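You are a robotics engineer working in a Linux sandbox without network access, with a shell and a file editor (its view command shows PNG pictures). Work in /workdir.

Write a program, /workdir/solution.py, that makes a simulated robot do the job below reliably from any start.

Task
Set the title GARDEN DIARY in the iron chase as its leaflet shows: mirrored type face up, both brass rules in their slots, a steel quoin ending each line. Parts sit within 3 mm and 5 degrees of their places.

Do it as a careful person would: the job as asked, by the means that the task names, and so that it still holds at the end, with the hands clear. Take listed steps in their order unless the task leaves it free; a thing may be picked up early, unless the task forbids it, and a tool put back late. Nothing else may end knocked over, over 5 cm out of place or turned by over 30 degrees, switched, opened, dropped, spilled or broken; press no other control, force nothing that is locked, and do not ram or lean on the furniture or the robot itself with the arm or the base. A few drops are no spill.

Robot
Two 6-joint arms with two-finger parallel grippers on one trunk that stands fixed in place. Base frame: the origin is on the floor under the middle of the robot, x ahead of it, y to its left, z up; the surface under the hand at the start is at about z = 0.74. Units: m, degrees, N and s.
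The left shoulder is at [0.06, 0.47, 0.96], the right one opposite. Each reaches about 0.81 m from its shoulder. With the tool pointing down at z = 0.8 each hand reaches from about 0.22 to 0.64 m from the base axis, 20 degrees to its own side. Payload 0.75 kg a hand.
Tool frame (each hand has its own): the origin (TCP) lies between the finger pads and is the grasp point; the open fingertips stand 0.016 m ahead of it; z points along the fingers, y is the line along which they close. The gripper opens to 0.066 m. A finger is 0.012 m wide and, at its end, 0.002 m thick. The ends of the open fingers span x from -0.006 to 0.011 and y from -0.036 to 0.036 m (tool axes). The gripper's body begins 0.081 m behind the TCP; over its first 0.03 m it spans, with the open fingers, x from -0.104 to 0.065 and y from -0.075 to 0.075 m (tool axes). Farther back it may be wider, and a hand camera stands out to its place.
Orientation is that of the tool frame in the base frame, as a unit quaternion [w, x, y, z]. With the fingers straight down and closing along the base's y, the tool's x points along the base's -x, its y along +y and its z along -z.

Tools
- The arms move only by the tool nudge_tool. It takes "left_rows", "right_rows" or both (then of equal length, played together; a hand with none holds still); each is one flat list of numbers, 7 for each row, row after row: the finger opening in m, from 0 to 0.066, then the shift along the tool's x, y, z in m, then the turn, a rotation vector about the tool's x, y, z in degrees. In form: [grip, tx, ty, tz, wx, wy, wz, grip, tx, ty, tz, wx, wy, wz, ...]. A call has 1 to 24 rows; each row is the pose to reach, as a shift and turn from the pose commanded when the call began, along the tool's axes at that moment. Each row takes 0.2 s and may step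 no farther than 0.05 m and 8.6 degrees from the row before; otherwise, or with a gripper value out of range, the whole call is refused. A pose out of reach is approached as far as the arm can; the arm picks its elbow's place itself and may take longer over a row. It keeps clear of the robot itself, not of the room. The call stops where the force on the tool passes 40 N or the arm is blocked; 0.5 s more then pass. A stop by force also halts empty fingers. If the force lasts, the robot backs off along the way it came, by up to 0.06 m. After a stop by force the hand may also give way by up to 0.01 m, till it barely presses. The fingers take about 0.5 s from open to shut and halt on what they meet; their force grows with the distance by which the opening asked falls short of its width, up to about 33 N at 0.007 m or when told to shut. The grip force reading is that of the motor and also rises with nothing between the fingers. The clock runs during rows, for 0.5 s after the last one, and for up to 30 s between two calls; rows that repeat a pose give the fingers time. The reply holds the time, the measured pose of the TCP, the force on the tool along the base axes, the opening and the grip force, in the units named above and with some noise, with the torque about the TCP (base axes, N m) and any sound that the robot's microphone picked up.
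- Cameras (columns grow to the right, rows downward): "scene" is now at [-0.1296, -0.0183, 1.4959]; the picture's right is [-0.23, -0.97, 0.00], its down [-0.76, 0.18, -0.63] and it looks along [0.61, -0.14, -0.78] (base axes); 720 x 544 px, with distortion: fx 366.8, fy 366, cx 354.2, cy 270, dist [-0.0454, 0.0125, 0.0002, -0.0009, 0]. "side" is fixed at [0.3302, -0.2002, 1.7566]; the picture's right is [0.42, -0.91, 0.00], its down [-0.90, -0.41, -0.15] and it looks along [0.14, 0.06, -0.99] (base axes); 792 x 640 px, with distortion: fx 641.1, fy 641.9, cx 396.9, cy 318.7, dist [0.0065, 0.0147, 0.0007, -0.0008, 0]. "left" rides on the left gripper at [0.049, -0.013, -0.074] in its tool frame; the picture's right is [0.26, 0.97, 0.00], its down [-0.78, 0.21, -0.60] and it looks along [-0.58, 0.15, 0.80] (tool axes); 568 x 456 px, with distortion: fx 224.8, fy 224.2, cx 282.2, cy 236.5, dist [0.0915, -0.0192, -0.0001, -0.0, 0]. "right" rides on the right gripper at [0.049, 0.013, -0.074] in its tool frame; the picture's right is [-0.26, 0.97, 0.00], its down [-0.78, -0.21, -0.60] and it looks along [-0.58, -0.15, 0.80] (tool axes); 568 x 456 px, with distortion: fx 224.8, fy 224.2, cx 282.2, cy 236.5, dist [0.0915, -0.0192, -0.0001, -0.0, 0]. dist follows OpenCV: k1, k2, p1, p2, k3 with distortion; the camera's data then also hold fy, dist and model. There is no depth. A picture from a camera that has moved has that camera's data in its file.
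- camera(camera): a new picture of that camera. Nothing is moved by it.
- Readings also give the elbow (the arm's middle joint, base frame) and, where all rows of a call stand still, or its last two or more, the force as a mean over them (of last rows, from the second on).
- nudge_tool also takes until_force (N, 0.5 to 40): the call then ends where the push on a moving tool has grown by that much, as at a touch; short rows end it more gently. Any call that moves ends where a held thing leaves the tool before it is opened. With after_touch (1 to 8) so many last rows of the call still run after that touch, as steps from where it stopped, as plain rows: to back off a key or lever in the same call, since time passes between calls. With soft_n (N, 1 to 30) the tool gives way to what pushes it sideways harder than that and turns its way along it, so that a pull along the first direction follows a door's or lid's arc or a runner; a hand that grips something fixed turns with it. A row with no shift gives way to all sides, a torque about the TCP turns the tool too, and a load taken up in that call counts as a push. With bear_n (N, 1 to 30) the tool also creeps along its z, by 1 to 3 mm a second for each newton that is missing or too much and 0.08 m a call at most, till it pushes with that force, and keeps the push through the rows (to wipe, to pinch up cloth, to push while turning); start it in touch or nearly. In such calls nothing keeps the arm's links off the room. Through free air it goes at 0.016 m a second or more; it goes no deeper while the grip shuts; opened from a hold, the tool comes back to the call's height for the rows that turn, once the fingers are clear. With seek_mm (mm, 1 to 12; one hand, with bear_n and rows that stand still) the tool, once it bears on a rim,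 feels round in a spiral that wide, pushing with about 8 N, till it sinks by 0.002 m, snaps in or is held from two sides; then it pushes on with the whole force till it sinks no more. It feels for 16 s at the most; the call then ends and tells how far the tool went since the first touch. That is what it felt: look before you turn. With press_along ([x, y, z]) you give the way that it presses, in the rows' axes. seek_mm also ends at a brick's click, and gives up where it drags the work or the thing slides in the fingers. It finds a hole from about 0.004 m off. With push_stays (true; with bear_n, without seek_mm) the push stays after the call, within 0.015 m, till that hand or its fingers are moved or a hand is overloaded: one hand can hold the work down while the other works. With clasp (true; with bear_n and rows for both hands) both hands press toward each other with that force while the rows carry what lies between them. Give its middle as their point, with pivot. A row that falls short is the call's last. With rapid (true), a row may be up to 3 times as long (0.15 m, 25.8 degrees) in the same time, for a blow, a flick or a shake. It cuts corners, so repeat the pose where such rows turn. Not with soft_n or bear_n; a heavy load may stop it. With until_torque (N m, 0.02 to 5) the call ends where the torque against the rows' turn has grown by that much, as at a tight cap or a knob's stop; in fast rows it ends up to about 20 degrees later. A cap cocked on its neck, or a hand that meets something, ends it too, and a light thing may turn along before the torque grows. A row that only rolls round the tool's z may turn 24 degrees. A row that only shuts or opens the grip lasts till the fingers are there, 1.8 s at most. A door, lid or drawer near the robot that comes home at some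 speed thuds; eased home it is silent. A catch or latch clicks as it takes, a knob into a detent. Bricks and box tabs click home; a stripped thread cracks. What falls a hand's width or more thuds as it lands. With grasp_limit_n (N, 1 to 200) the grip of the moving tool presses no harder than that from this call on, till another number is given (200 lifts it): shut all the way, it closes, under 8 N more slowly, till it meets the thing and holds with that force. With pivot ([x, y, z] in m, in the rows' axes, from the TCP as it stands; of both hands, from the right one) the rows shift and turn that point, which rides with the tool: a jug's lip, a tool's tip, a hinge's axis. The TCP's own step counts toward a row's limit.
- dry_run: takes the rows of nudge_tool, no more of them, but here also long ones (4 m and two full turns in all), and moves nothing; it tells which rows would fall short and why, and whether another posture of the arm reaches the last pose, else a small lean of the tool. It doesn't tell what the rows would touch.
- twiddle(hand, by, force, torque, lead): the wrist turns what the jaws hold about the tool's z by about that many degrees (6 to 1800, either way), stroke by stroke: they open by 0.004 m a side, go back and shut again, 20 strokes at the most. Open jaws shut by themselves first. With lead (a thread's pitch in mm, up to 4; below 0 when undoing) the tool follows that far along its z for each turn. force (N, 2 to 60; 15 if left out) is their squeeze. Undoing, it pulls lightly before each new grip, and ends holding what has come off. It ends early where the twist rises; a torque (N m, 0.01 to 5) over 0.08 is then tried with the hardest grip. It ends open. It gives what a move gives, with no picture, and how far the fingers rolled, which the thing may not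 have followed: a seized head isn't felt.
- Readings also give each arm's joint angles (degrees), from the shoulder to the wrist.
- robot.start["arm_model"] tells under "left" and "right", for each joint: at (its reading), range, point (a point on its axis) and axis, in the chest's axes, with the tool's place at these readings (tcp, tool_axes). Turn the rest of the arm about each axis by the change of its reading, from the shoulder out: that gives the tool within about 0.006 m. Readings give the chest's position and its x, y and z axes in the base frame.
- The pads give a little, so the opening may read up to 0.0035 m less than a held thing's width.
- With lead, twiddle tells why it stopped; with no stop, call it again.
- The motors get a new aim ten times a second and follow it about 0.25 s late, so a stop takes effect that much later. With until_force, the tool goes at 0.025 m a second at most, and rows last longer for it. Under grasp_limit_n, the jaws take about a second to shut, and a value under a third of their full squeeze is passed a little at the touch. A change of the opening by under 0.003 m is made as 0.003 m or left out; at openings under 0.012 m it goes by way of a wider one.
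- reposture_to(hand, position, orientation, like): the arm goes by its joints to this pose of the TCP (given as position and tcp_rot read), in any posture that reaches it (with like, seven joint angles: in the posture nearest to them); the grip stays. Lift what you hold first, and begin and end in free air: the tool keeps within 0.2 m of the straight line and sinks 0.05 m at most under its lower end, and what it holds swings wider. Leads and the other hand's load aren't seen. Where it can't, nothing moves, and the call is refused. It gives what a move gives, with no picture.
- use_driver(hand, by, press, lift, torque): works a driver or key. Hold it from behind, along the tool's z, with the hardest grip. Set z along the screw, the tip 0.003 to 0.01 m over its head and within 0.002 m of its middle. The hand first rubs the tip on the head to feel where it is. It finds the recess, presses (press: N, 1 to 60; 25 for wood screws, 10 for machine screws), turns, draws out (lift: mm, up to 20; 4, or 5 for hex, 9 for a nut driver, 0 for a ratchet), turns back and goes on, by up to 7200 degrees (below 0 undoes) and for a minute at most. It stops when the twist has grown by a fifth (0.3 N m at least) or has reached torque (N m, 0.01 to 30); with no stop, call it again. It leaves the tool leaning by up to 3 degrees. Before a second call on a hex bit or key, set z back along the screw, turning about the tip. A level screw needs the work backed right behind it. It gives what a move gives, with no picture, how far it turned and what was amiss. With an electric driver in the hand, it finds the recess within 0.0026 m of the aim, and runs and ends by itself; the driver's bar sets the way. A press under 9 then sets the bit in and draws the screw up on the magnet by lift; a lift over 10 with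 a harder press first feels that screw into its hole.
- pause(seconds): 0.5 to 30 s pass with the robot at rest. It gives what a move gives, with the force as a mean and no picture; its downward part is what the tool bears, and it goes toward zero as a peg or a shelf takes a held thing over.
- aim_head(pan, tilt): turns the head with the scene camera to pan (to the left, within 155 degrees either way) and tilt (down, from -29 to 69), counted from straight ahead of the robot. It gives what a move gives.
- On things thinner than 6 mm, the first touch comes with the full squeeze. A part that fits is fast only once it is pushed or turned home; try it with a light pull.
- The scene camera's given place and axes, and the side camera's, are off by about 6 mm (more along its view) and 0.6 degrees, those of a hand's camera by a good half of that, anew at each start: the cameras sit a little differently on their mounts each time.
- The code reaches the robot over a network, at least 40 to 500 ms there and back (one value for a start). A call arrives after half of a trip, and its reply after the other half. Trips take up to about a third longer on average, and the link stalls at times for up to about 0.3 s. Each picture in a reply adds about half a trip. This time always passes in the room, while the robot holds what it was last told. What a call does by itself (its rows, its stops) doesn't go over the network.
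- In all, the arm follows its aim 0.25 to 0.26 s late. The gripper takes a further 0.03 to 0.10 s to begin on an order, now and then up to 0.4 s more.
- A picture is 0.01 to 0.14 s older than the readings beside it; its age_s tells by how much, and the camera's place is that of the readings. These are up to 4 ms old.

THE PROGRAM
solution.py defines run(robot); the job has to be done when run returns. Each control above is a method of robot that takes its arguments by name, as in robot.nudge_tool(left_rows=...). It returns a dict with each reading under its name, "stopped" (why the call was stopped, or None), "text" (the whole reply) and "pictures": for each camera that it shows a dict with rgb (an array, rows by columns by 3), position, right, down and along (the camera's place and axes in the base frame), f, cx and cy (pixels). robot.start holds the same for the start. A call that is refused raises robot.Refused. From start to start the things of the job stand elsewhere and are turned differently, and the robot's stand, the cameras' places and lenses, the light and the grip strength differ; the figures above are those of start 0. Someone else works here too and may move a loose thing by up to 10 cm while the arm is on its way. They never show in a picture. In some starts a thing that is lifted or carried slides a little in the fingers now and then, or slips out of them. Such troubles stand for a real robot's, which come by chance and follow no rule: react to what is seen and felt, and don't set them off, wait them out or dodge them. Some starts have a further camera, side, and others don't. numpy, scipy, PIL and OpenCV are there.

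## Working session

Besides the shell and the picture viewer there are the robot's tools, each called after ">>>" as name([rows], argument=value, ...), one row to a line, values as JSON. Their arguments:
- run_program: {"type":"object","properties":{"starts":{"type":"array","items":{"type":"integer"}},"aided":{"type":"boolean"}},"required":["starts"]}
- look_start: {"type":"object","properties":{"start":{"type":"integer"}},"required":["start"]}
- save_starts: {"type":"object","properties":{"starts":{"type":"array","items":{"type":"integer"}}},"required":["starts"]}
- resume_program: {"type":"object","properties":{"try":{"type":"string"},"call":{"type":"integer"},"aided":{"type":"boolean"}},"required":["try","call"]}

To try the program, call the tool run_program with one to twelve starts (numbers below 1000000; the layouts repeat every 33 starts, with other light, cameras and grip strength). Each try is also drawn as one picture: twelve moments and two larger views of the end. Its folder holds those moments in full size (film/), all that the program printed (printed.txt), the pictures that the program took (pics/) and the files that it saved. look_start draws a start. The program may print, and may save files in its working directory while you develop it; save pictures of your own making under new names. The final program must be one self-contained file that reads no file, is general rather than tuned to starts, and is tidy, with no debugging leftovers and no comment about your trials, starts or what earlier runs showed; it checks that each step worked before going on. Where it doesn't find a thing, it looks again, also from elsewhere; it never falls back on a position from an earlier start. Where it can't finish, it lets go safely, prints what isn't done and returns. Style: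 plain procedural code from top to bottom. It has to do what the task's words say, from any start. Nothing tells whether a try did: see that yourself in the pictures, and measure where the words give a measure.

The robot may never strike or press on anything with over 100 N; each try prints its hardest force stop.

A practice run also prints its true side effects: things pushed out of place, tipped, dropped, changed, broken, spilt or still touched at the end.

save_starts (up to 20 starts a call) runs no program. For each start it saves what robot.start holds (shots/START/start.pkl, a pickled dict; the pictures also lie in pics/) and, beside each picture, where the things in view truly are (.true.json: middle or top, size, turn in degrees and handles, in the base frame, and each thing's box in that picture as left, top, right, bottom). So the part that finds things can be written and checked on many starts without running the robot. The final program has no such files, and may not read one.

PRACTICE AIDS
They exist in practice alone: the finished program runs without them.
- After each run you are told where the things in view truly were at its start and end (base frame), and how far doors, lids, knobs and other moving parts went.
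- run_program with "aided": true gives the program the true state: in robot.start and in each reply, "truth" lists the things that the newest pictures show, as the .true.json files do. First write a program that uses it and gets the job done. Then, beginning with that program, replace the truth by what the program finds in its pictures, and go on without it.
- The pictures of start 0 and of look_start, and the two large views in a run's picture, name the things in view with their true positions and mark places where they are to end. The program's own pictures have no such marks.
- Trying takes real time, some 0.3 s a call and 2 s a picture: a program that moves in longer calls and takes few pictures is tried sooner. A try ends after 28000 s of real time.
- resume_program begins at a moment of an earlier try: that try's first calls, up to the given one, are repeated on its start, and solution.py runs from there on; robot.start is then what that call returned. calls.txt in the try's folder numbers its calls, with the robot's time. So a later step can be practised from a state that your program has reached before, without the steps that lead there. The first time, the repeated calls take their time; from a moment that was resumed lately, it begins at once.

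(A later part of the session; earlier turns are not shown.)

```bash
cd /workdir && cat src/10_geometry.py src/20_models.py | cut -c1-200; cat dev/load.py
```

```text
# ---------------------------------------------------------------- geometry

def turn(vector):
    """Rotation matrix of a rotation vector in radians."""
    return cv2.Rodrigues(np.array(vector, float))[0]


def about(axis, degrees):
    return turn(np.eye(3)["xyz".index(axis)] * np.radians(degrees))


def pose(rotation=np.eye(3), position=(0, 0, 0)):
    T = np.eye(4)
    T[:3, :3], T[:3, 3] = rotation, position
    return T


def shift(x=0.0, y=0.0, z=0.0):
    return pose(position=(x, y, z))


def spin(axis, degrees):
    return pose(about(axis, degrees))


def flat(x, y, z, yaw=0.0):
    return pose(about("z", yaw), (x, y, z))


def yaw_of(T):
    return np.degrees(np.arctan2(T[1, 0] - T[0, 1], T[0, 0] + T[1, 1]))


def lean_of(T):
    return np.degrees(np.arccos(np.clip(T[2, 2], -1, 1)))


def wrap(degrees, period=360.0):
    return (degrees + period / 2) % period - period / 2


def inverse(T):
    return pose(T[:3, :3].T, -T[:3, :3].T @ T[:3, 3])


def apply(T, points):
    return np.asarray(points) @ T[:3, :3].T + T[:3, 3]


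def twist(T):
    """A pose as six numbers: its shift and its rotation vector."""
    return np.r_[T[:3, 3], Rotation.from_matrix(T[:3, :3]).as_rotvec()]


def untwist(six):
    return pose(turn(six[3:]), six[:3])


def apart(A, B):
    """Distance between two poses, seen from above."""
    return np.linalg.norm(A[:2, 3] - B[:2, 3])


def squared_up(matrix):
    u, _, v = np.linalg.svd(matrix)
    return u @ v


def project(view, points):
    """Pixels of points that are given in the camera's frame."""
    depth = np.maximum(points[..., 2], 1e-4)
    x, y = points[..., 0] / depth, points[..., 1] / depth
    k1, k2, p1, p2, k3 = view["dist"]
    r2 = np.minimum(x * x + y * y, 3.5)
    scale = 1 + r2 * (k1 + r2 * (k2 + r2 * k3))
    return np.stack([view["f"] * (x * scale + 2 * p1 * x * y + p2 * (r2 + 2 * x * x)) + view["cx"],
                     view["fy"] * (y * scale + 2 * p2 * x * y + p1 * (r2 + 2 * y * y)) + view["cy"]], -1)


def rays(view, pixels):
    """Directions of pixels in the camera's frame."""
    lens = np.array([[view["f"], 0, view["cx"]], [0, view["fy"], view["cy"]], [0, 0, 1]])
    plane = cv2.undistortPointsIter(np.array(pixels, float).reshape(-1, 1, 2), lens, np.array(view["dist"], float),
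                                    None, None, (cv2.TERM_CRITERIA_COUNT, 10, 0)).reshape(-1, 2)
    return np.c_[plane, np.ones(len(plane))]


def sample(image, pixels, outside=0):
    pixels = pixels.astype(np.float32)
    return cv2.remap(image, pixels[..., 0], pixels[..., 1], cv2.INTER_LINEAR, borderValue=outside)
# ---------------------------------------------------------------- models of the things

def block(low, high, colours, relief=None):
    """A box with a top and a side colour; a relief is a box cut to the outline of a glyph."""
    low, high = np.array(low, float), np.array(high, float)
    return dict(T=shift(*(low + high) / 2), half=(high - low) / 2, colours=colours, relief=relief)


def placed(model, T):
    return [dict(box, T=T @ box["T"]) for box in model]


def glyph_outlines(kind):
    return [np.array(loop.split(), float).reshape(-1, 2) * 1e-4 for loop in GLYPHS[kind].split("/")]


@functools.cache
def glyph_stencil(kind):
    """The glyph as a picture of 0.1 mm pixels, indexed by [y, x], its middle at [200, 200]."""
    loops = [np.round(loop * 1e4 + 200).astype(np.int32) for loop in glyph_outlines(kind)]
    return cv2.fillPoly(np.zeros((401, 401), np.uint8), loops, 1)


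def part_model(kind):
    """A part's frame has its origin in the middle of the foot, x along the line and y toward the glyph's head."""
    x, y, z = SIZE[kind]
    body = block([-x / 2, -y / 2, 0], [x / 2, y / 2, z], STEEL if kind in QUOINS else BRASS if kind in RULES else BOXWOOD)
    if kind not in GLYPHS:
        return [body]
    return [body, block([-x / 2, -y / 2, z], [x / 2, y / 2, z + RELIEF], GREEN if kind == "leaf" else INK, kind)]


def chase_model():
    """The chase's frame has its origin on the table under its middle, x along the lines and y toward the first line."""
    model = [block([-INNER[0], -INNER[1], 0], [*INNER, BED], BED_COLOURS),
             block([-INNER[0], -CHANNEL[0], 0], [INNER[0], CHANNEL[0], STRIP], FURNITURE),
             block([INNER[0], -OUTER[1], 0], [*OUTER, FRAME], IRON),
             block([-INNER[0], INNER[1], 0], [INNER[0], OUTER[1], FRAME], IRON),
             block([-INNER[0], CHANNEL[1], 0], [INNER[0], SLOT[0], STRIP], FURNITURE),
             block([SLOT_END, SLOT[0], 0], [INNER[0], SLOT[1], STRIP], FURNITURE),
             block([-INNER[0], SLOT[0], 0], [-SLOT_END, SLOT[1], STRIP], FURNITURE)]
    return model + placed(model[2:], spin("z", 180))


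def tray_model():
    return [block([-TRAY[0] / 2, -TRAY[1] / 2, 0], [TRAY[0] / 2, TRAY[1] / 2, TRAY_RIM], (TRAY_COLOUR, TRAY_COLOUR))]


def cast(eye, directions, model, ground):
    """The colours that rays from the eye meet in a model, and after how many of their lengths."""
    nearest = np.full(len(directions), np.inf)
    colours = np.tile(np.array(ground, float), (len(directions), 1))
    for box in model:
        start, along = apply(inverse(box["T"]), eye), directions @ box["T"][:3, :3] + 1e-12
        middle, reach = -start / along, box["half"] / np.abs(along)
        entries = middle - reach
        entry, leave = entries.max(1), (middle + reach).min(1)
        hit = np.flatnonzero((entry < leave) & (entry > 0) & (entry < nearest))
        side = entries[hit, 2] < entry[hit]
        if box["relief"]:
            depths = np.linspace(entry[hit], leave[hit], 5)
            cells = np.round((start[:2] + depths[..., None] * along[hit, :2]) * 1e4).astype(int) + 200
            inside = glyph_stencil(box["relief"])[cells[..., 1], cells[..., 0]] > 0
            hit, side = hit[inside.any(0)], (side | ~inside[0])[inside.any(0)]
        nearest[hit] = entry[hit]
        top, flank = box["colours"]
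        colours[hit] = np.where(side[:, None], flank or 0.7 * np.array(ground), top)
    return colours, nearest


def edge_points(model, spacing):
    """Points along all edges of a model, and the edges' directions there."""
    points, directions = [], []
    for box in model:
        x, y, z = box["half"]
        loops = glyph_outlines(box["relief"]) if box["relief"] else [np.array([[x, y], [-x, y], [-x, -y], [x, -y]])]
        edges = [([*a, level], [*b, level]) for loop in loops for a, b in zip(loop, np.roll(loop, 1, 0)) for level in (z, -z)]
        if not box["relief"]:
            edges += [([*corner, z], [*corner, -z]) for corner in loops[0]]
        for a, b in apply(box["T"], np.array(edges)):
            length = np.linalg.norm(b - a)
            count = int(length / spacing + 0.3)
            points += [a + (b - a) * (i + 0.5) / count for i in range(count)]
            directions += [(b - a) / length] * count
    return np.array(points), np.array(directions)


# ---------------------------------------------------------------- fitting a model to a picture

PROFILE = 3.0   # pixels on each side of an edge that are compared


def brightness(colours):
    return np.log(colours[..., 0] + 25)


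def greyness(colours):
    """High on iron, steel and ink, low on wood."""
    return (colours[..., 2] + 8) / (colours[..., 0] + 8)


def inkiness(colours):
    """High on a type's relief and low on its body, also where the ink glares or the picture is too bright."""
    return greyness(colours) - colours[..., 0] / 120


def goldenness(colours):
    return (colours[..., 1] - colours[..., 2]) / (colours[..., 1] + 15)


def yellowness(colours):
    """High on brass, also where it glares."""
    return np.maximum(goldenness(colours), (colours[..., 1] - 150) / 130)


def outlined(colours, model):
    """What shows a model's edges best: its colours, or of a metal, which mirrors the room, only the hue."""
    hue = {BRASS: yellowness, STEEL: greyness}.get(model[0]["colours"])
    return colours if hue is None else 300 * np.maximum(hue(colours), 0)[..., None]


def match_edges(view, T, edges, scene, ground, reach):
    """Finds a model's visible edges within reach pixels of where the pose T (in the camera's frame) puts them.

    Returns the indices of the points sought, which of them were found, their pixels and the edges' normals there."""
    points, directions = edges
    seen = apply(T, points)
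    pixels = project(view, seen)
    along = project(view, apply(T, points + 1e-4 * directions)) - pixels
    along /= np.linalg.norm(along, axis=1, keepdims=True) + 1e-12
    normals = np.c_[-along[:, 1], along[:, 0]]
    back = inverse(T)

    def across(keep, offsets):
        return pixels[keep, None] + np.asarray(offsets)[None, :, None] * normals[keep, None]

    def expected(keep, offsets):
        colours, depths = cast(back[:3, 3], rays(view, across(keep, offsets)) @ back[:3, :3].T, scene, ground)
        return outlined(colours.reshape(len(keep), -1, 3), scene), depths.reshape(len(keep), -1)

    keep = np.flatnonzero((seen[:, 2] > 0.02) & (np.hypot(seen[:, 0], seen[:, 1]) < 1.7 * seen[:, 2]))
    if len(keep):
        keep = keep[sample(view["open"], across(keep, [-PROFILE - 1, 0, PROFILE + 1])).min(1) > 0]
    if len(keep):
        colours, depths = expected(keep, [-0.35, 0.35])
        keep = keep[(np.ptp(colours, axis=1).max(1) > 25) & (depths.max(1) > seen[keep, 2] - 0.002)]
    if not len(keep):
        return keep, keep > 0, pixels[:0], normals[:0]
    wanted = expected(keep, np.arange(-PROFILE - 2, PROFILE + 2.01, 0.25) + 1e-3)[0]
    wanted = np.sqrt(gaussian_filter1d(wanted ** 2, 4.0, axis=1))[:, 8:-8:2].transpose(0, 2, 1)
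    wanted -= wanted.mean(2, keepdims=True)
    line = across(keep, np.arange(-PROFILE - reach, PROFILE + reach + 0.01, 0.5))
    real = outlined(sum(sample(view["image"], line + side * along[keep, None]) for side in (-1, 0, 1)) / 3, scene)
    real = np.lib.stride_tricks.sliding_window_view(real, wanted.shape[2], axis=1)
    real = real - real.mean(3, keepdims=True)
    strength = np.sqrt((wanted ** 2).sum((1, 2)))[:, None] + 1e-6
    score = np.einsum("kscw,kcw->ks", real, wanted) / strength / np.sqrt((real ** 2).sum((2, 3)) + (0.15 * strength) ** 2)
    best = score[:, 1:-1].argmax(1) + 1
    before, peak, after = (score[np.arange(len(keep)), best + i] for i in (-1, 0, 1))
    offset = (best + np.clip(0.5 * (before - after) / np.minimum(before - 2 * peak + after, -1e-9), -1, 1)) * 0.5 - reach
    good = (peak > 0.75) & (peak >= before) & (peak >= after)
    return keep, good, (pixels[keep] + offset[:, None] * normals[keep])[good], normals[keep][good]


def fit_model(view, guess, model, leeway, reaches, around=(), ground=TABLE_COLOUR, spacing=0.0015):
    """Refines a model's pose in the camera's frame; leeway is how far the guess may be off, as a twist.

    Returns the pose with its information matrix, the visible points of the edges, and which and how many of them agree."""
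    edges, T = edge_points(model, spacing), guess
    prior = np.diag(1 / np.square(leeway))
    for reach in reaches:
        sought, agree, pixels, normals = match_edges(view, T, edges, [*model, *around], ground, reach)
        points = edges[0][sought[agree]]
        if len(points) < 8:
            T, agree, information = guess, agree & False, np.zeros((6, 6))
            break

        def misses(T):
            return ((project(view, apply(T, points)) - pixels) * normals).sum(1)

        for _ in range(5):
            miss = misses(T)
            slope = np.stack([(misses(T @ untwist(step)) - miss) / 1e-5 for step in np.eye(6) * 1e-5], 1)
            spread = max(0.6, 0.4 * (reach - 1), 1.5 * np.median(np.abs(miss)))
            weight = 1 / (1 + (miss / spread) ** 2) ** 2 / spread ** 2
            information = slope.T @ (slope * weight[:, None])
            T = T @ untwist(-np.linalg.solve(information + prior, slope.T @ (weight * miss) + prior @ twist(inverse(guess) @ T)))
        agree[agree] = np.abs(misses(T)) < 0.8
    return dict(T=T, information=information, points=edges[0][sought], directions=edges[1][sought], agree=agree,
                count=int(agree.sum()), share=agree.sum() / max(1, len(agree)))


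def share_of(fit, chosen):
    """The share of some of a fit's points that agree; a handful counts for little."""
    return fit["agree"][chosen].sum() / (chosen.sum() + 2)
import glob,pickle,os,sys,time
def load(G,upto='99'):
    for f in sorted(glob.glob('/workdir/src/*.py')):
        if os.path.basename(f)[:2]<=upto: exec(compile(open(f).read(),f,'exec'),G)
    G['np'].set_printoptions(precision=2,suppress=True,linewidth=200)
```

```bash
cd /workdir && cat src/40_arm.py
```

```text
# ---------------------------------------------------------------- the arms

JOINTS = [0, 1, 3, 4, 5, 6]   # the six real ones among the seven readings


def camera_pose(picture):
    return pose(squared_up(np.array([picture["right"], picture["down"], picture["along"]]).T), picture["position"])


def set_up_arm(start, hand):
    model = start["arm_model"][hand]
    chest = pose(squared_up(np.array(start["chest axes"]).T), start["chest position"])
    axes = np.array(model["axis"])[JOINTS] @ chest[:3, :3].T
    zero = np.radians(model["at"])[JOINTS]
    home = chest @ pose(squared_up(np.array(model["tool_axes"]).T), model["tcp"])
    mount = inverse(home) @ camera_pose(start["pictures"][hand])
    ARMS[hand] = dict(points=apply(chest, np.array(model["point"])[JOINTS]), zero=zero, home=home,
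                      axes=axes / np.linalg.norm(axes, axis=1, keepdims=True), given_mount=mount,
                      mount=mount, offsets=np.zeros(6), sense=np.sign(axes[0, 2]), q=zero, aim=home,
                      opening=OPEN, gap=start[hand + "_finger_gap"], load=None)


def forward(arm, q):
    """The tool's pose at the joint angles q, and its Jacobian."""
    T, axes, points = np.eye(4), [], []
    for axis, point, angle in zip(arm["axes"], arm["points"], q - arm["zero"]):
        axes.append(T[:3, :3] @ axis)
        points.append(apply(T, point))
        rotation = turn(axis * angle)
        T = T @ pose(rotation, point - rotation @ point)
    T = T @ arm["home"]
    return T, np.vstack([np.cross(axes, T[:3, 3] - np.array(points)).T, np.array(axes).T])


def backward(arm, T, q):
    """The joint angles near q that bring the tool to T, or as near as they can."""
    for _ in range(25):
        here, jacobian = forward(arm, q)
        miss = np.r_[T[:3, 3] - here[:3, 3], Rotation.from_matrix(T[:3, :3] @ here[:3, :3].T).as_rotvec()]
        if np.abs(miss).max() < 1e-6:
            break
        step = np.linalg.solve(jacobian.T @ jacobian + 1e-6 * np.eye(6), jacobian.T @ miss)
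        q = q + step * min(1, 0.4 / np.abs(step).max())
        q[2] = max(q[2], 0.3)
    return q


def tool_pose(hand):
    """Where the tool truly is."""
    arm = ARMS[hand]
    return forward(arm, arm["q"] + arm["offsets"])[0]


def from_shoulder(hand, point):
    """Distance and bearing of a point from a shoulder, seen from above."""
    x, y = np.asarray(point)[:2] - ARMS[hand]["points"][0, :2]
    return np.hypot(x, y), np.degrees(np.arctan2(y, x))


def posture(hand, T):
    """The joint readings at which the tool is truly at T, with the elbow up."""
    arm = ARMS[hand]
    bearing = from_shoulder(hand, T[:3, 3])[1]
    usual = [arm["sense"] * bearing, 35, 70, 0, 75, arm["sense"] * (bearing - yaw_of(T @ DOWN))]
    q = backward(arm, T, np.radians(usual)) - arm["offsets"]
    q[5] = wrap(q[5], 2 * np.pi)
    return q


def clear_of_room(T):
    """Whether a hand at this pose keeps off the wall and off the robot's slab."""
    fingers = [finger_points(piece, side, 0.05) for piece in (FINGER_END, FINGER_ROOT, KNUCKLE) for side in (-1, 1)]
    x, y, z = apply(T, np.vstack([*fingers, CAMERA_BROW, HAND_BODY])).T
    return y.min() > WORLD["wall"] + 0.025 and not np.any((x < SLAB[0]) & (SLAB[1] < z) & (z < SLAB[2]))


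def reachable(hand, T, spare=0.0):
    """Whether the arm takes this pose freely and well inside its joints' ranges; spare is a further margin in degrees."""
    arm = ARMS[hand]
    if from_shoulder(hand, T[:3, 3] - 0.2 * T[:3, 2])[0] > 0.62 or not clear_of_room(T):
        return False
    q = posture(hand, T)
    met = np.linalg.norm(forward(arm, q + arm["offsets"])[0][:3, 3] - T[:3, 3]) < 1e-3
    _, shoulder, elbow, twisted, bent, rolled = np.degrees(q)
    return bool(met and shoulder < 67 - spare and 34 + 2 * spare < elbow < 150 and abs(twisted) < 100
                and 15 < bent < 122 and abs(rolled) < 171 - 2 * spare)


def passable(hand, poses):
    """Whether the arm takes these poses one after the other without having to unwind its wrist."""
    return all(reachable(hand, T, -2) for T in poses) and np.ptp([posture(hand, T)[5] for T in poses]) < np.pi


def lag_limits(hand, q):
    """How far the joints rest from their aims: after turning forward, and after turning back."""
    reach = from_shoulder(hand, forward(ARMS[hand], q)[0][:3, 3])[0]
    return np.radians([[-0.18, 0.35, -0.3, -0.2, -0.25, -0.25], [0.18, 0.4 + 3.3 * reach, 0.45, 0.2, 0.25, 0.3]])


def take_readings(reply):
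    for hand, arm in ARMS.items():
        w, x, y, z = reply[hand + "_tcp_rot"]
        read = pose(Rotation.from_quat([x, y, z, w]).as_matrix(), reply[hand + "_position"])
        arm["q"] = backward(arm, read, np.radians(reply[hand + "_joint angles"])[JOINTS])
        arm["gap"] = reply[hand + "_finger_gap"]


def send(hand, aims):
    """Plays the motors' aims as rows. Returns whether all of them ran."""
    arm = ARMS[hand]
    steps, last = [], arm["aim"]
    for aim in aims:
        step = twist(inverse(last) @ aim)
        count = int(max(np.linalg.norm(step[:3]) / 0.048, np.linalg.norm(step[3:]) / np.radians(8.2))) + 1
        steps += [last @ untwist(step * (i + 1) / count) for i in range(count)]
        last = aim
    for first in range(0, len(steps), 20):
        chunk = steps[first:first + 20]
        rows = [[arm["opening"], *twist(inverse(arm["aim"]) @ aim) * np.repeat([1, 180 / np.pi], 3)] for aim in chunk]
        reply = WORLD["robot"].nudge_tool(**{hand + "_rows": np.ravel(rows).tolist()})
        take_readings(reply)
        arm["aim"] = chunk[-1]
        if reply["stopped"] or "short by" in reply["text"]:
            arm["aim"] = forward(arm, arm["q"])[0]
            return False
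    return True


def line_to(hand, begin, target, stride):
    """Postures along a straight line from the posture begin to a true pose, the wrist's joints turning evenly."""
    arm = ARMS[hand]
    begin, end = begin + arm["offsets"], posture(hand, target) + arm["offsets"]
    stages = [forward(arm, q)[0] for q in np.linspace(begin, end, 5)]
    swing = sum(np.linalg.norm(twist(inverse(a) @ b)[3:]) for a, b in zip(stages, stages[1:]))
    origin, goal = stages[0][:3, 3], target[:3, 3]
    count = int(max(np.linalg.norm(goal - origin) / stride, np.degrees(swing) / 7.6)) + 1
    return [backward(arm, pose(forward(arm, q)[0][:3, :3], position), q) - arm["offsets"]
            for q, position in zip(np.linspace(begin, end, count + 1), np.linspace(origin, goal, count + 1))][1:]


def move(hand, *targets, opening=None, stride=0.035, dwell=0):
    """Takes the tool through the true poses given, leading each joint by its friction. Returns whether it ran on."""
    arm = ARMS[hand]
    if opening is not None:
        arm["opening"] = float(np.clip(opening, 0, OPEN))
    path = [arm["q"]]
    for target in targets:
        path += line_to(hand, path[-1], target, stride)
    led = np.ptp(path, axis=0) > np.radians(0.1)
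    lag, aims = arm["q"] - backward(arm, arm["aim"], arm["q"]), []
    for before, q in zip(path, path[1:]):
        lag = np.clip(lag - 25 * (q - before) * led, *lag_limits(hand, q))
        aims.append(forward(arm, q - lag)[0])
    aims = aims or [arm["aim"]]
    return send(hand, aims + aims[-1:] * dwell)


def off_by(hand, T):
    """How far the tool is from a pose, a degree counted as 1.2 mm."""
    miss = twist(inverse(T) @ tool_pose(hand))
    return max(np.linalg.norm(miss[:3]), 0.07 * np.linalg.norm(miss[3:]))


def learn_aim(hand, T):
    """After a move through free air to T: what it missed by tells where the motors truly aim."""
    arm = ARMS[hand]
    miss = arm["q"] - posture(hand, T)
    arm["aim"] = forward(arm, backward(arm, arm["aim"], arm["q"]) + miss - 0.4 * np.clip(miss, -0.01, 0.01))[0]


def settle(hand, T, tolerance):
    """Brings the tool to rest at T, each time from above, so that friction acts alike. Returns whether it is there."""
    for _ in range(4):
        if not move(hand, *(shift(z=z) @ T for z in (0.02, 0.02, 0.015, 0.01, 0.006, 0.003, 0))) or off_by(hand, T) > 0.007:
            return False
        learn_aim(hand, T)
        if off_by(hand, T) < tolerance:
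            break
    return off_by(hand, T) < 2 * tolerance


def lifted(T):
    """A pose raised, if need be, to the height at which the fingers pass over everything on the table."""
    return shift(z=max(0, CARRY + 0.0004 * (180 - lean_of(T)) - apply(T, PINCH)[2])) @ T


def travel(hand, T, opening=None):
    """Goes up, over and down to a pose in free air, once the other hand is aside. Returns whether it got there."""
    if WORLD["working"] not in (hand, None):
        park(WORLD["working"], ASIDE)
    WORLD["working"] = hand
    for _ in range(3):
        up, over = lifted(tool_pose(hand)), lifted(T)
        if not move(hand, up, up, over, over, T, opening=opening, dwell=1):
            return False
        learn_aim(hand, T)
        if off_by(hand, T) < 0.012:
            return True
    return False


def park(hand, place=PARK):
    travel(hand, shift(*place[hand]) @ DOWN)
    WORLD["working"] = None


# ---------------------------------------------------------------- the cameras

def look(camera):
    """A new picture, with the camera's best known pose T and the pixels that show the room."""
    view = dict(WORLD["robot"].camera(camera=camera)["pictures"][camera], camera=camera)
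    view["image"] = view["rgb"].astype(np.float32)
    if camera in ARMS:
        arm = ARMS[camera]
        arm["q"] = view["q"] = backward(arm, camera_pose(view) @ inverse(arm["given_mount"]), arm["q"])
        view["gap"] = arm["gap"]
        return aligned(view)
    return dict(view, T=camera_pose(view), open=np.ones(view["rgb"].shape[:2], np.uint8))


def aligned(view):
    """A hand's picture under the arm's present calibration."""
    arm = ARMS[view["camera"]]
    return dict(view, T=forward(arm, view["q"] + arm["offsets"])[0] @ arm["mount"],
                open=past_fingers(view, arm["mount"], view["gap"], 2))


def measure_mount(views):
    """Finds the camera's place on its hand from the outline of the fingers. Returns whether that outline was met."""
    arm, view = ARMS[views[0]["camera"]], views[0]
    light = np.log(cv2.GaussianBlur(np.max([v["image"].max(2) for v in views], 0), (0, 0), 0.7) + 40)
    points, ahead, inside = [], [], []
    for side in (-1, 1):
        corners = finger_points(FINGER_END, side, view["gap"])
        for a, b, shares in ((0, 1, np.linspace(0.05, 0.92, 10)), (1, 2, np.linspace(0.25, 0.75, 6)), (4, 3, np.linspace(0.3, 0.92, 10))):
            points += [corners[a] + share * (corners[b] - corners[a]) for share in shares]
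            ahead += [corners[a] + (share + 0.01) * (corners[b] - corners[a]) for share in shares]
            inside += [corners.mean(0)] * len(shares)

    def pixels(error, points):
        return project(view, apply(inverse(arm["given_mount"] @ untwist(error)), points))

    def outward(error):
        at = pixels(error, points)
        normals = (pixels(error, ahead) - at) @ [[0, 1], [-1, 0]]
        return at, normals * (np.sign(((at - pixels(error, inside)) * normals).sum(1)) / np.linalg.norm(normals, axis=1))[:, None]

    def contrast(error):
        at, normals = outward(error)
        return np.diff(sample(light, at[:, None] + np.array([-4, 4])[:, None] * normals[:, None])).sum()

    error = max((np.r_[offset, 0, 0, 0] for offset in itertools.product(np.arange(-0.016, 0.017, 0.002), repeat=3)), key=contrast)
    leeway = np.array([0.003, 0.003, 0.005, 0.005, 0.005, 0.005])
    for reach in (12, 8, 5, 3):
        at, normals = outward(error)
        steps = np.arange(-reach, reach + 0.1, 0.25)
        slope = gaussian_filter1d(sample(light, at[:, None] + steps[None, :, None] * normals[:, None]), 2, axis=1, order=1)
        found = at + steps[slope.argmax(1), None] * normals
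        error = least_squares(lambda e: np.r_[((pixels(e, points) - found) * normals).sum(1), e / leeway], error,
                              x_scale=leeway, loss="cauchy", f_scale=max(1, reach / 4)).x
    met = np.mean(np.abs(((pixels(error, points) - found) * normals).sum(1)) < 1) > 0.75
    if met:
        arm["mount"] = arm["given_mount"] @ untwist(error)
    return met


def calibrate(hand, sightings):
    """Fits the joints' zero errors so that each upright landmark stands at one place in all pictures.

    A sighting is (view, fit, name of the landmark, height of its foot). Returns the typical miss in metres."""
    arm = ARMS[hand]
    names = sorted({name for _, _, name, _ in sightings})
    first = {name: view["T"] @ fit["T"] for view, fit, name, _ in sightings}
    floor = np.diag(np.square([0.0004] * 3 + [0.004] * 3))
    weights = [np.linalg.cholesky(np.linalg.inv(4 * np.linalg.inv(fit["information"] + np.eye(6)) + floor)).T
               for _, fit, _, _ in sightings]

    def misses(x):
        mount = arm["mount"] @ untwist(x[6:12])
        cameras = {id(view): view for view, _, _, _ in sightings}
        cameras = {key: forward(arm, view["q"] + x[:6])[0] @ mount for key, view in cameras.items()}
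        places = dict(zip(names, x[12:].reshape(-1, 3)))
        return [twist(inverse(cameras[id(view)] @ fit["T"]) @ flat(*places[name][:2], z, np.degrees(places[name][2])))
                for view, fit, name, z in sightings]

    leeway = np.r_[np.radians([2.5] * 6), 0.0004, 0.0004, 0.0006, 0.004, 0.004, 0.004]
    x = np.r_[arm["offsets"], np.zeros(6), np.ravel([[*first[name][:2, 3], np.radians(yaw_of(first[name]))] for name in names])]
    for loss in ("soft_l1", "cauchy"):
        x = least_squares(lambda x: np.r_[np.ravel([w @ m for w, m in zip(weights, misses(x))]), x[:12] / leeway], x,
                          loss=loss, f_scale=2.0, x_scale="jac", max_nfev=30).x
    typical = np.median(np.linalg.norm(np.array(misses(x))[:, :2], axis=1))
    arm["offsets"], arm["mount"] = x[:6], arm["mount"] @ untwist(x[6:12])
    return typical
```

```bash
cd /workdir && cat src/65_righting.py src/70_chase.py src/85_strays.py
```

```text
# ---------------------------------------------------------------- righting a part that has slipped out of the fingers and tumbled

def slide_rule(T, aside):
    """Draws a rule that lies flat at the pose T so far along its y, with the shut fingertips pressed on its middle.

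    The soft arm presses straight down when it aims a little toward its shoulder, and has to be led against the friction."""
    for lean, hand, yaw in itertools.product((0, 10, 20, 30, 40), HANDS, (0, 180, 90, -90)):
        touch = T @ flat(0, 0, SIZE["fallen rule"][2], yaw) @ DOWN @ spin("y", -lean) @ shift(*-PINCH)
        goal = shift(*aside * T[:3, 1]) @ touch
        if all(reachable(hand, U) for U in (lifted(touch), touch, goal)) and travel(hand, lifted(touch)):
            press, lead = about("z", from_shoulder(hand, T[:3, 3])[1]) @ (-0.01, 0, -0.015), np.zeros(3)
            move(hand, opening=0)
            move(hand, touch, stride=0.008)
            for _ in range(3):
                move(hand, shift(*press) @ tool_pose(hand), shift(*press + lead) @ goal, stride=0.003, dwell=1)
                lead[:2] += (goal - tool_pose(hand))[:2, 3]
                if apart(goal, tool_pose(hand)) < 0.004:
                    break
            move(hand, lifted(tool_pose(hand)), stride=0.01)
            return


def make_room(part):
    """Slides a fallen rule away from what is too close beside it for the fingers; rims count before loose parts, which would yield."""
    def room(aside):
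        points = apply(part["T"] @ shift(0, aside), outline(np.array(SIZE[part["kind"]]) / 2, 0.002))
        return [min([0.012] + [clearance(points, *thing) for thing in things])
                for things in (rims() + [(WORLD["chase"], OUTER)], footprints(part))]

    slide_rule(part["T"], max((0.02, -0.02), key=room))


def ribbed_side(hand, hold):
    """Along which side of its y a held fallen rule has its ribs, as 1 or -1; a fine line, dark or bright, runs beside them."""
    face = grid(np.sign(hold[0, 3]) * np.arange(0.028, 0.068, 0.001), np.linspace(-0.01125, 0.01125, 91), SIZE["fallen rule"][2])
    here, lead = tool_pose(hand), 0
    for roll in (0, 20, -20):
        move(hand, shift(z=0.04) @ here @ spin("x", roll))
        view = look(hand)
        pixels = project(view, apply(inverse(hold @ ARMS[hand]["mount"]), face))
        light = cv2.blur(brightness(sample(view["image"], pixels)), (13, 1))
        middle, beside = light[4:-4], np.array([light[:-8], light[8:]])
        lines = np.maximum(beside.min(0) - middle, middle - beside.max(0))
        lead += lines[-12:].max(0).mean() - lines[:12].max(0).mean()
    return 1 if lead > 0 else -1


def meeting(grips):
    """The pose of a rule in the air at which both hands hold it most easily in these grips, each from its own side, or None."""
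    choices = []
    for x, y, yaw, roll in itertools.product((0.36, 0.41, 0.46), (-0.05, 0, 0.05), range(-180, 180, 20), (45, -45)):
        T = flat(x, y, TABLE + 0.13, yaw) @ spin("x", roll)
        right, left = (T @ grips[hand] for hand in HANDS)
        if max(right[2, 2], left[2, 2]) < 0 and right[1, 2] - left[1, 2] > 0.7 and all(
                reachable(hand, T @ grips[hand] @ shift(z=back), 2) for hand in HANDS for back in (0, -0.05)):
            wrists = np.degrees([posture(hand, T @ grips[hand])[4:] for hand in HANDS])
            choices.append((min(*wrists[:, 0], *190 - np.abs(wrists[:, 1])) - abs(wrap(yaw, 180)) / 2, T))
    return max(choices, key=lambda choice: choice[0])[1] if choices else None


def hand_over(giver, hold):
    """Passes a rule that one hand holds by its top and foot to the other, which takes it by its sides.

    Returns the hand that had it last and its grip, which is None if the rule has slipped out."""
    taker = HANDS[1 - HANDS.index(giver)]
    move(giver, lifted(tool_pose(giver)), stride=0.02)
    hold = shift(z=SIZE["rule"][2] / 2) @ spin("x", 90 * ribbed_side(giver, hold)) @ shift(z=-SIZE["rule"][1] / 2) @ hold
    taking = spin("z", 180 * (hold[0, 3] < 0)) @ shift(-0.016, 0, -0.004) @ grip("rule", 0, 20)
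    T = meeting({giver: hold, taker: taking})
    if T is None:
        raise Trouble("a fallen rule could not be stood up")
    for _ in range(3):
        if not (holds(giver, "rule", hold) and travel(giver, T @ hold)):
            continue
        WORLD["working"] = taker
        rule = tool_pose(giver) @ inverse(hold)
        waiting = rule @ taking @ shift(z=-0.05)
        if travel(taker, waiting, 0.034) and holds(giver, "rule", hold) and move(taker, rule @ taking, stride=0.008, dwell=1):
            truly = centred(inverse(rule) @ tool_pose(taker), taking)
            if shut_on(taker, "rule", taking):
                move(giver, opening=0.04)
                move(giver, tool_pose(giver) @ shift(z=-0.05), stride=0.015)
                WORLD["working"] = giver
                return taker, truly
        move(taker, opening=0.034)
        move(taker, waiting, stride=0.015)
    if holds(giver, "rule", hold):
        raise Trouble("a fallen rule could not be stood up")
    return giver, None


def ridged(hold):
    """Whether the quoin in the right hand has its ridged face up; the ridges' edges are 2 mm apart."""
    across = np.arange(-0.012, 0.012, 0.0002)
    face, window = grid(np.arange(-0.006, 0.006, 0.0004), across, SIZE["quoin"][2]), np.hanning(len(across))
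    here = shift(z=0.01) @ lifted(tool_pose("right"))
    for lean in (0, 15, -15):
        if not (move("right", here, here @ spin("y", lean)) and holds("right", "quoin", hold)):
            break
        view = look("right")
        light = brightness(sample(view["image"], project(view, apply(inverse(hold @ ARMS["right"]["mount"]), face)))).mean(1)
        if 2 * abs(np.average((light - light.mean()) * np.exp(2j * np.pi * across / 0.002), weights=window)) > 0.005:
            return True
    return False


def roll_over(kind, hold):
    """Turns the block in the right hand onto its next face: takes it anew leant one way and lets go of it leant the other."""
    leant = grip(kind, 0, 44)
    part = put_down("right", kind, hold, [leant])
    if part is None or not travel("right", shift(z=HOVER) @ part["T"] @ leant, SIZE[kind][1] + 0.018):
        return
    if take("right", part, part["T"] @ leant, leant) is not None:
        put_down("right", kind, shift(z=GRIP_HEIGHT - apply(leant, PINCH)[2]) @ grip(kind, 0, -31))
# ---------------------------------------------------------------- the chase

@functools.cache
def places(spread=True):
    """The parts in the leaflet's order, as (kind, pose in the chase). A line is spread evenly, or pushed up to its start."""
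    parts = [("rule", shift(0, side * np.mean(SLOT), BED)) for side in (1, -1)]
    for line, y in zip(LINES, np.array([1, -1]) * np.mean(CHANNEL)):
        widths = np.array([WIDTHS[kind] for kind in line])
        gap = spread * (2 * INNER[0] - widths.sum()) / (len(line) + 1)
        parts += [(kind, shift(x, y, BED)) for kind, x in zip(line, INNER[0] - np.cumsum(widths + gap) + widths / 2)]
    return sorted(parts, key=lambda part: {"rule": 1, "quoin": 2}.get(part[0], 0))


def set_parts_model(but=None):
    return [box for index, T in WORLD["set"].items() if index != but for box in placed(part_model(places()[index][0]), T)]


def measure_chase(view, held=(), expected=False):
    """Measures the chase in a hand's picture, near where it was last seen. Returns whether it is there.

    Its long edges agree also after a shift along them, so a share of the edges across it has to agree too.
    Less has to agree where it is expected, because it has only just been seen or touched."""
    last = WORLD["chase"]
    guess = flat(*last[:3, 3], yaw_of(last))
    fit = fit_model(view, inverse(view["T"]) @ guess, chase_model(), (0.006, 0.006, 0.002, 0.008, 0.008, 0.06), (10, 5, 2),
                    set_parts_model() + placed(held, inverse(guess)), spacing=0.003)
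    ends = np.abs(fit["directions"][:, 1]) > 0.9
    least_share, least_count, least_ends = (0.33, 35, 0.15) if expected else (0.42, 55, 0.36)
    if fit["share"] < least_share or fit["count"] < least_count or (ends.sum() >= 10 and share_of(fit, ends) < least_ends):
        return False
    WORLD["chase"] = view["T"] @ fit["T"]
    return True


def find_chase(held=()):
    """Looks for the chase with the right hand's camera, from farther off each time; held is a model in the tool's frame."""
    for distance, aside in ((0.22, 0), (0.27, 40), (0.3, -40), (0.34, 80), (0.34, -80)):
        last = WORLD["chase"]
        T = viewpoint("right", last[:3, 3], from_shoulder("right", last[:3, 3])[1] + aside, 0, distance)
        if T is None or not travel("right", T):
            continue
        view = look("right")
        xs, ys = (np.arange(-0.26, 0.26, 0.005) + middle for middle in last[:2, 3])
        matches = scan(view, "chase", xs, ys, TABLE + FRAME, 0.25)[:5]
        guesses = [flat(x, y, TABLE, yaw_of(last) + wrap(yaw - yaw_of(last), 180)) for _, _, x, y, yaw in matches]
        for guess in [last, *guesses, last @ shift(0.012), last @ shift(-0.012)]:
            WORLD["chase"] = guess
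            if all(measure_chase(view, placed(held, tool_pose("right"))) for _ in range(2)):
                return
        WORLD["chase"] = last
    raise Trouble("the chase was not found")


def workable(chase, spare):
    """Whether the right hand reaches every place of the chase at this pose."""
    return all(reachable("right", chase @ places()[i][1] @ grip(places()[i][0]), spare) for i in (0, 6, 13, 14, 15, 16))


def working_place():
    """The nearest pose to which the chase slides freely and where it is well in the right hand's reach, or None."""
    chase = WORLD["chase"]
    things = footprints() + [(tray, np.array(TRAY) / 2) for tray in WORLD["trays"].values()]
    rim, choices = apply(chase, outline(OUTER, 0.012)), []
    for x in np.arange(0.33, 0.52, 0.01):
        for y in np.arange(-0.26, -0.04, 0.01):
            way = np.array([x, y, chase[2, 3]]) - chase[:3, 3]
            swept = np.vstack([rim + share * way for share in np.linspace(0.15, 1, 8)])
            room = min(swept[:, 0].min() - TABLE_EDGE, *(clearance(swept, *thing) for thing in things))
            reach = from_shoulder("right", (x, y))[0]
            choices.append((np.linalg.norm(way) + 2 * max(reach - 0.47, 0) + 8 * max(0.012 - room, 0), *way))
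    moved = (shift(*way) @ chase for _, *way in sorted(choices))
    return next((T for T in moved if workable(T, 3)), None)


def handles(way):
    """Reachable poses for pinching the chase's rim and drawing it that way, as (pose of the tool, opening)."""
    chase, ahead = WORLD["chase"], way / np.linalg.norm(way)
    rims = [(flat((INNER[0] + OUTER[0]) / 2, side * np.mean(CHANNEL), BED, 90), OUTER[0] - INNER[0]) for side in (-1, 1)]
    rims += [(flat(x, (CHANNEL[1] + OUTER[1]) / 2, BED), OUTER[1] - CHANNEL[1]) for x in np.arange(-0.06, 0.061, 0.015)]
    things = footprints() + [(chase @ T, np.array(SIZE[places()[index][0]]) / 2) for index, T in WORLD["set"].items()]
    choices = []
    for rim, width in [(chase @ spin("z", half) @ rim, width) for half in (0, 180) for rim, width in rims]:
        lever = rim[:3, 3] - chase[:3, 3]
        askew = abs(np.cross(lever, ahead)[2]) + max(0, -lever @ ahead) + 0.06 * abs(rim[:3, 0] @ ahead)
        choices += [(askew + 0.003 * lean, *rim[:3, 3], yaw_of(rim), width + 0.016, lean) for lean in (0, 8, 16, 24, 32)]
    for _, x, y, z, along, opening, lean in sorted(choices):
        bearing = from_shoulder("right", (x, y))[1]
        for yaw in sorted(along + np.array([0, 180]), key=lambda yaw: abs(wrap(yaw - bearing))):
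            T = flat(x, y, z, bearing) @ spin("y", -lean) @ spin("z", yaw - bearing) @ DOWN @ shift(*-PINCH)
            if all(reachable("right", U, 1) for U in (T, lifted(T), shift(*way) @ T)) and hand_room(T, opening, things) > 0.002:
                yield T, opening


def drag(T, way, opening):
    """Pinches the chase's rim at the pose T and slides the chase that way, the fingertips resting on its bed."""
    lead = np.array([0, 0, -0.006])
    if not move("right", shift(*lead) @ T, stride=0.005) or off_by("right", T) > 0.008:
        return
    move("right", opening=0)
    T = tool_pose("right")
    for share in [*np.linspace(0, 1, int(np.linalg.norm(way) / 0.025) + 2)[1:], 1]:
        wanted = shift(*share * way) @ T
        if ARMS["right"]["gap"] < 0.008 or not move("right", shift(*lead) @ wanted, stride=0.008, dwell=1):
            break
        lead = np.clip(lead + 0.8 * (wanted - tool_pose("right"))[:3, 3], (-0.04, -0.04, -0.01), (0.04, 0.04, -0.005))
    here = tool_pose("right")
    WORLD["chase"] = shift(*(here - T)[:2, 3]) @ WORLD["chase"]
    move("right", here)
    move("right", opening=opening - 0.006)


def draw_chase_near():
    """Slides the chase, which has just been measured, over the table till the right hand reaches all of it."""
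    for _ in range(7):
        goal = None if workable(WORLD["chase"], 2) else working_place()
        way = None if goal is None else goal[:3, 3] - WORLD["chase"][:3, 3]
        handle = None if goal is None else next(handles(way), None)
        if handle is None:
            break
        from_chase, opening = inverse(WORLD["chase"]) @ handle[0], handle[1]
        if travel("right", shift(z=0.035) @ handle[0], opening) and measure_chase(look("right"), expected=True):
            drag(WORLD["chase"] @ from_chase, way, opening)
        find_chase()
    if not workable(WORLD["chase"], 0):
        raise Trouble("the chase could not be drawn into reach")
# ---------------------------------------------------------------- a part that has slipped out over the chase and lies askew on it

def strangeness(view, xs, ys, z):
    """How unlike the chase and its set parts a picture looks on a level plane of the chase; nan where it can't tell."""
    view = dict(view, T=inverse(WORLD["chase"]) @ view["T"])
    colours, shown = overhead(view, xs, ys, z)
    eye = view["T"][:3, 3]
    directions = grid(xs, ys, z).reshape(-1, 3) - eye
    rough = cast(eye, directions, chase_model() + set_parts_model(), TABLE_COLOUR)[0].reshape(colours.shape)
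    light, usual = np.log(colours + 20), np.zeros(colours.shape, np.float32)
    for colour in np.unique(rough[shown], axis=0):
        alike = (rough == colour).all(-1)
        usual[alike] = np.median(light[alike & shown], axis=0)
    miss = light - cv2.GaussianBlur(usual, (0, 0), 0.8)
    miss = np.hypot(miss.mean(2), 5 * miss.std(2))
    miss[(rough[..., None, :] == BRASS).all(-1).any(-1)] = 0   # brass glares
    return np.where(shown, miss, np.nan)


def stray_on_chase(kind):
    """Looks at the chase from several sides. Returns points of its frame that cover a part lying on it, or None."""
    find_chase()
    xs, ys = (np.arange(-half - 0.08, half + 0.08, 0.001) for half in OUTER)
    middle, maps = WORLD["chase"][:3, 3], [np.zeros((len(ys), len(xs)))]
    for x, y, yaw in ((0.04, 0.04, 0), (0.04, -0.04, 60), (0, 0, 120), (-0.04, 0.04, -60), (-0.04, -0.04, -120), (0, 0, 0)):
        T = viewpoint("right", middle + [x, y, 0.02], from_shoulder("right", middle)[1] + yaw, 0, 0.24)
        if T is not None and travel("right", T, OPEN):
            view = look("right")
            if measure_chase(view, expected=True):
                maps.append(strangeness(view, xs, ys, 0.027))
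    strange, points = median_filter(np.nanmedian(maps, axis=0), 9), grid(xs, ys, 0)
    on_chase, on_table = within(np.eye(4), OUTER, points, -0.005), apply(WORLD["chase"], points)
    for T, half in footprints() + [(tray, np.array(TRAY) / 2) for tray in WORLD["trays"].values()]:
        strange[within(T, half, on_table, 0.025) & ~on_chase] = 0
    for T in (other["T"] for other in WORLD["missed"] if other["kind"] == "stray"):
        on_chase &= ~within(T, (0.012, 0.012), on_table)
    smooth = cv2.GaussianBlur(strange * on_chase, (0, 0), 4)
    peak = np.unravel_index(smooth.argmax(), smooth.shape)
    close_by = np.linalg.norm(points - points[peak], axis=2) < (0.15 if kind == "rule" else 0.028)
    patches = binary_closing(close_by & (strange > min(0.7 * smooth[peak], 0.55)), np.ones((15, 15)))
    patches = label(binary_opening(patches, np.ones((5, 5))))[0]
    return points[patches == patches[peak]] if smooth[peak] > 0.3 and patches[peak] else None


def highest_under(points):
    """The greatest height of the chase and its set parts at these points of its frame."""
    above = np.array([0, 0, 10.0])
    return above[2] * max(0, 1 - cast(above, points.reshape(-1, 3) - above, chase_model() + set_parts_model(), TABLE_COLOUR)[1].min())


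def stray_grasps(kind, points):
    """Grasps of a thing on the chase, as (pose of the tool, grip, opening); the deep ones across its narrow side first.

    A rule that shows along an empty slot has dropped into it, and is gripped as if it were set."""
    x, y = np.linalg.eigh(np.cov(points[:, :2].T))[1][:, -1]
    slots = [place for index, (other, place) in enumerate(places()) if kind == other == "rule" and index not in WORLD["set"]]
    choices = [(0, WORLD["chase"] @ slot @ grip(kind), grip(kind), SIZE[kind][1] + 0.011)
               for slot in slots if within(slot, (0.085, 0.012), points).mean() > 0.9]
    for yaw in np.degrees(np.arctan2(y, x)) + np.arange(0, 360, 180 if kind == "rule" else 15):
        low, high = np.percentile(points @ about("z", yaw), (2, 98), axis=0)
        thing, (length, half, _) = spin("z", yaw) @ shift(*(low + high) / 2), (high - low) / 2
        alongs = np.linspace(-1, 1, 13) * (length - 0.005) if kind == "rule" else [0]
        rooms = (0.005, 0.008, 0.018) if kind == "rule" and half > 0.009 else (0.008, 0.018)
        for along, room in itertools.product(alongs, rooms) if half < OPEN / 2 - 0.004 else ():
            hold, opening = shift(along) @ grip(kind), min(2 * (max(half, 0.015 * (kind != "rule")) + room), OPEN)
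            paths = np.outer((1, -1), np.linspace(0.7 * half, opening / 2 + min(room + 0.002, 0.009), 10)).ravel()
            depth = max(highest_under(apply(thing, grid(along + np.array([-0.009, 0, 0.009]), paths, 0))), 0.009) + 0.003
            choices.append((max(depth, STRIP) + 1.2 * half + 0.25 * abs(along) - 0.3 * room,
                            WORLD["chase"] @ shift(z=depth - GRIP_HEIGHT) @ thing @ hold, hold, opening))
    return (choice[1:] for choice in sorted(choices, key=lambda choice: choice[0]) if reachable("right", choice[1]))


def clear_chase(kind):
    """Tries to lift a part of this kind that lies askew on the chase onto the table. Returns whether one was seen there."""
    points, ceiling, blocked = stray_on_chase(kind), np.inf, []
    if points is None:
        return False
    for T, hold, opening in stray_grasps(kind, points):
        if T[2, 3] > ceiling or any(apart(T, other) < 0.02 and abs(wrap(yaw_of(inverse(other) @ T), 180)) < 40 for other in blocked):
            continue
        lowered = travel("right", shift(z=0.045) @ T, opening) and move("right", shift(z=0.02) @ T, stride=0.01)
        if not (lowered and settle("right", T, 0.003)):
            blocked.append(T)
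            continue
        shut_on("right", kind, hold)
        if laden("right"):
            put_down("right", kind, hold)
            return True
        move("right", shift(z=0.045) @ T, stride=0.01)
        ceiling = T[2, 3] - 0.004   # the fingers have met over it
    x, y, _ = points.mean(0)
    if kind == "rule" and abs(y) > CHANNEL[1] and np.ptp(points[:, 0]) > 0.08:   # flat on the furniture, tight against a line
        slide_rule(WORLD["chase"] @ shift(x, y, STRIP), 0.016 * np.sign(y))
    else:
        WORLD["missed"].append(dict(kind="stray", T=WORLD["chase"] @ shift(x, y)))
    return True


def look_for_missing(kind, hand):
    """If fewer parts of a kind are known than are still to be set, looks for them round a hand and then on the chase."""
    near = tool_pose(hand)[:3, 3]
    for _ in range(4):
        search(kind, unset(kind), near, 0.25)
        if len(known(kind)) >= unset(kind) or not within(WORLD["chase"], OUTER, near, 0.12) or not clear_chase(kind):
            return
        near = tool_pose("right")[:3, 3]
```

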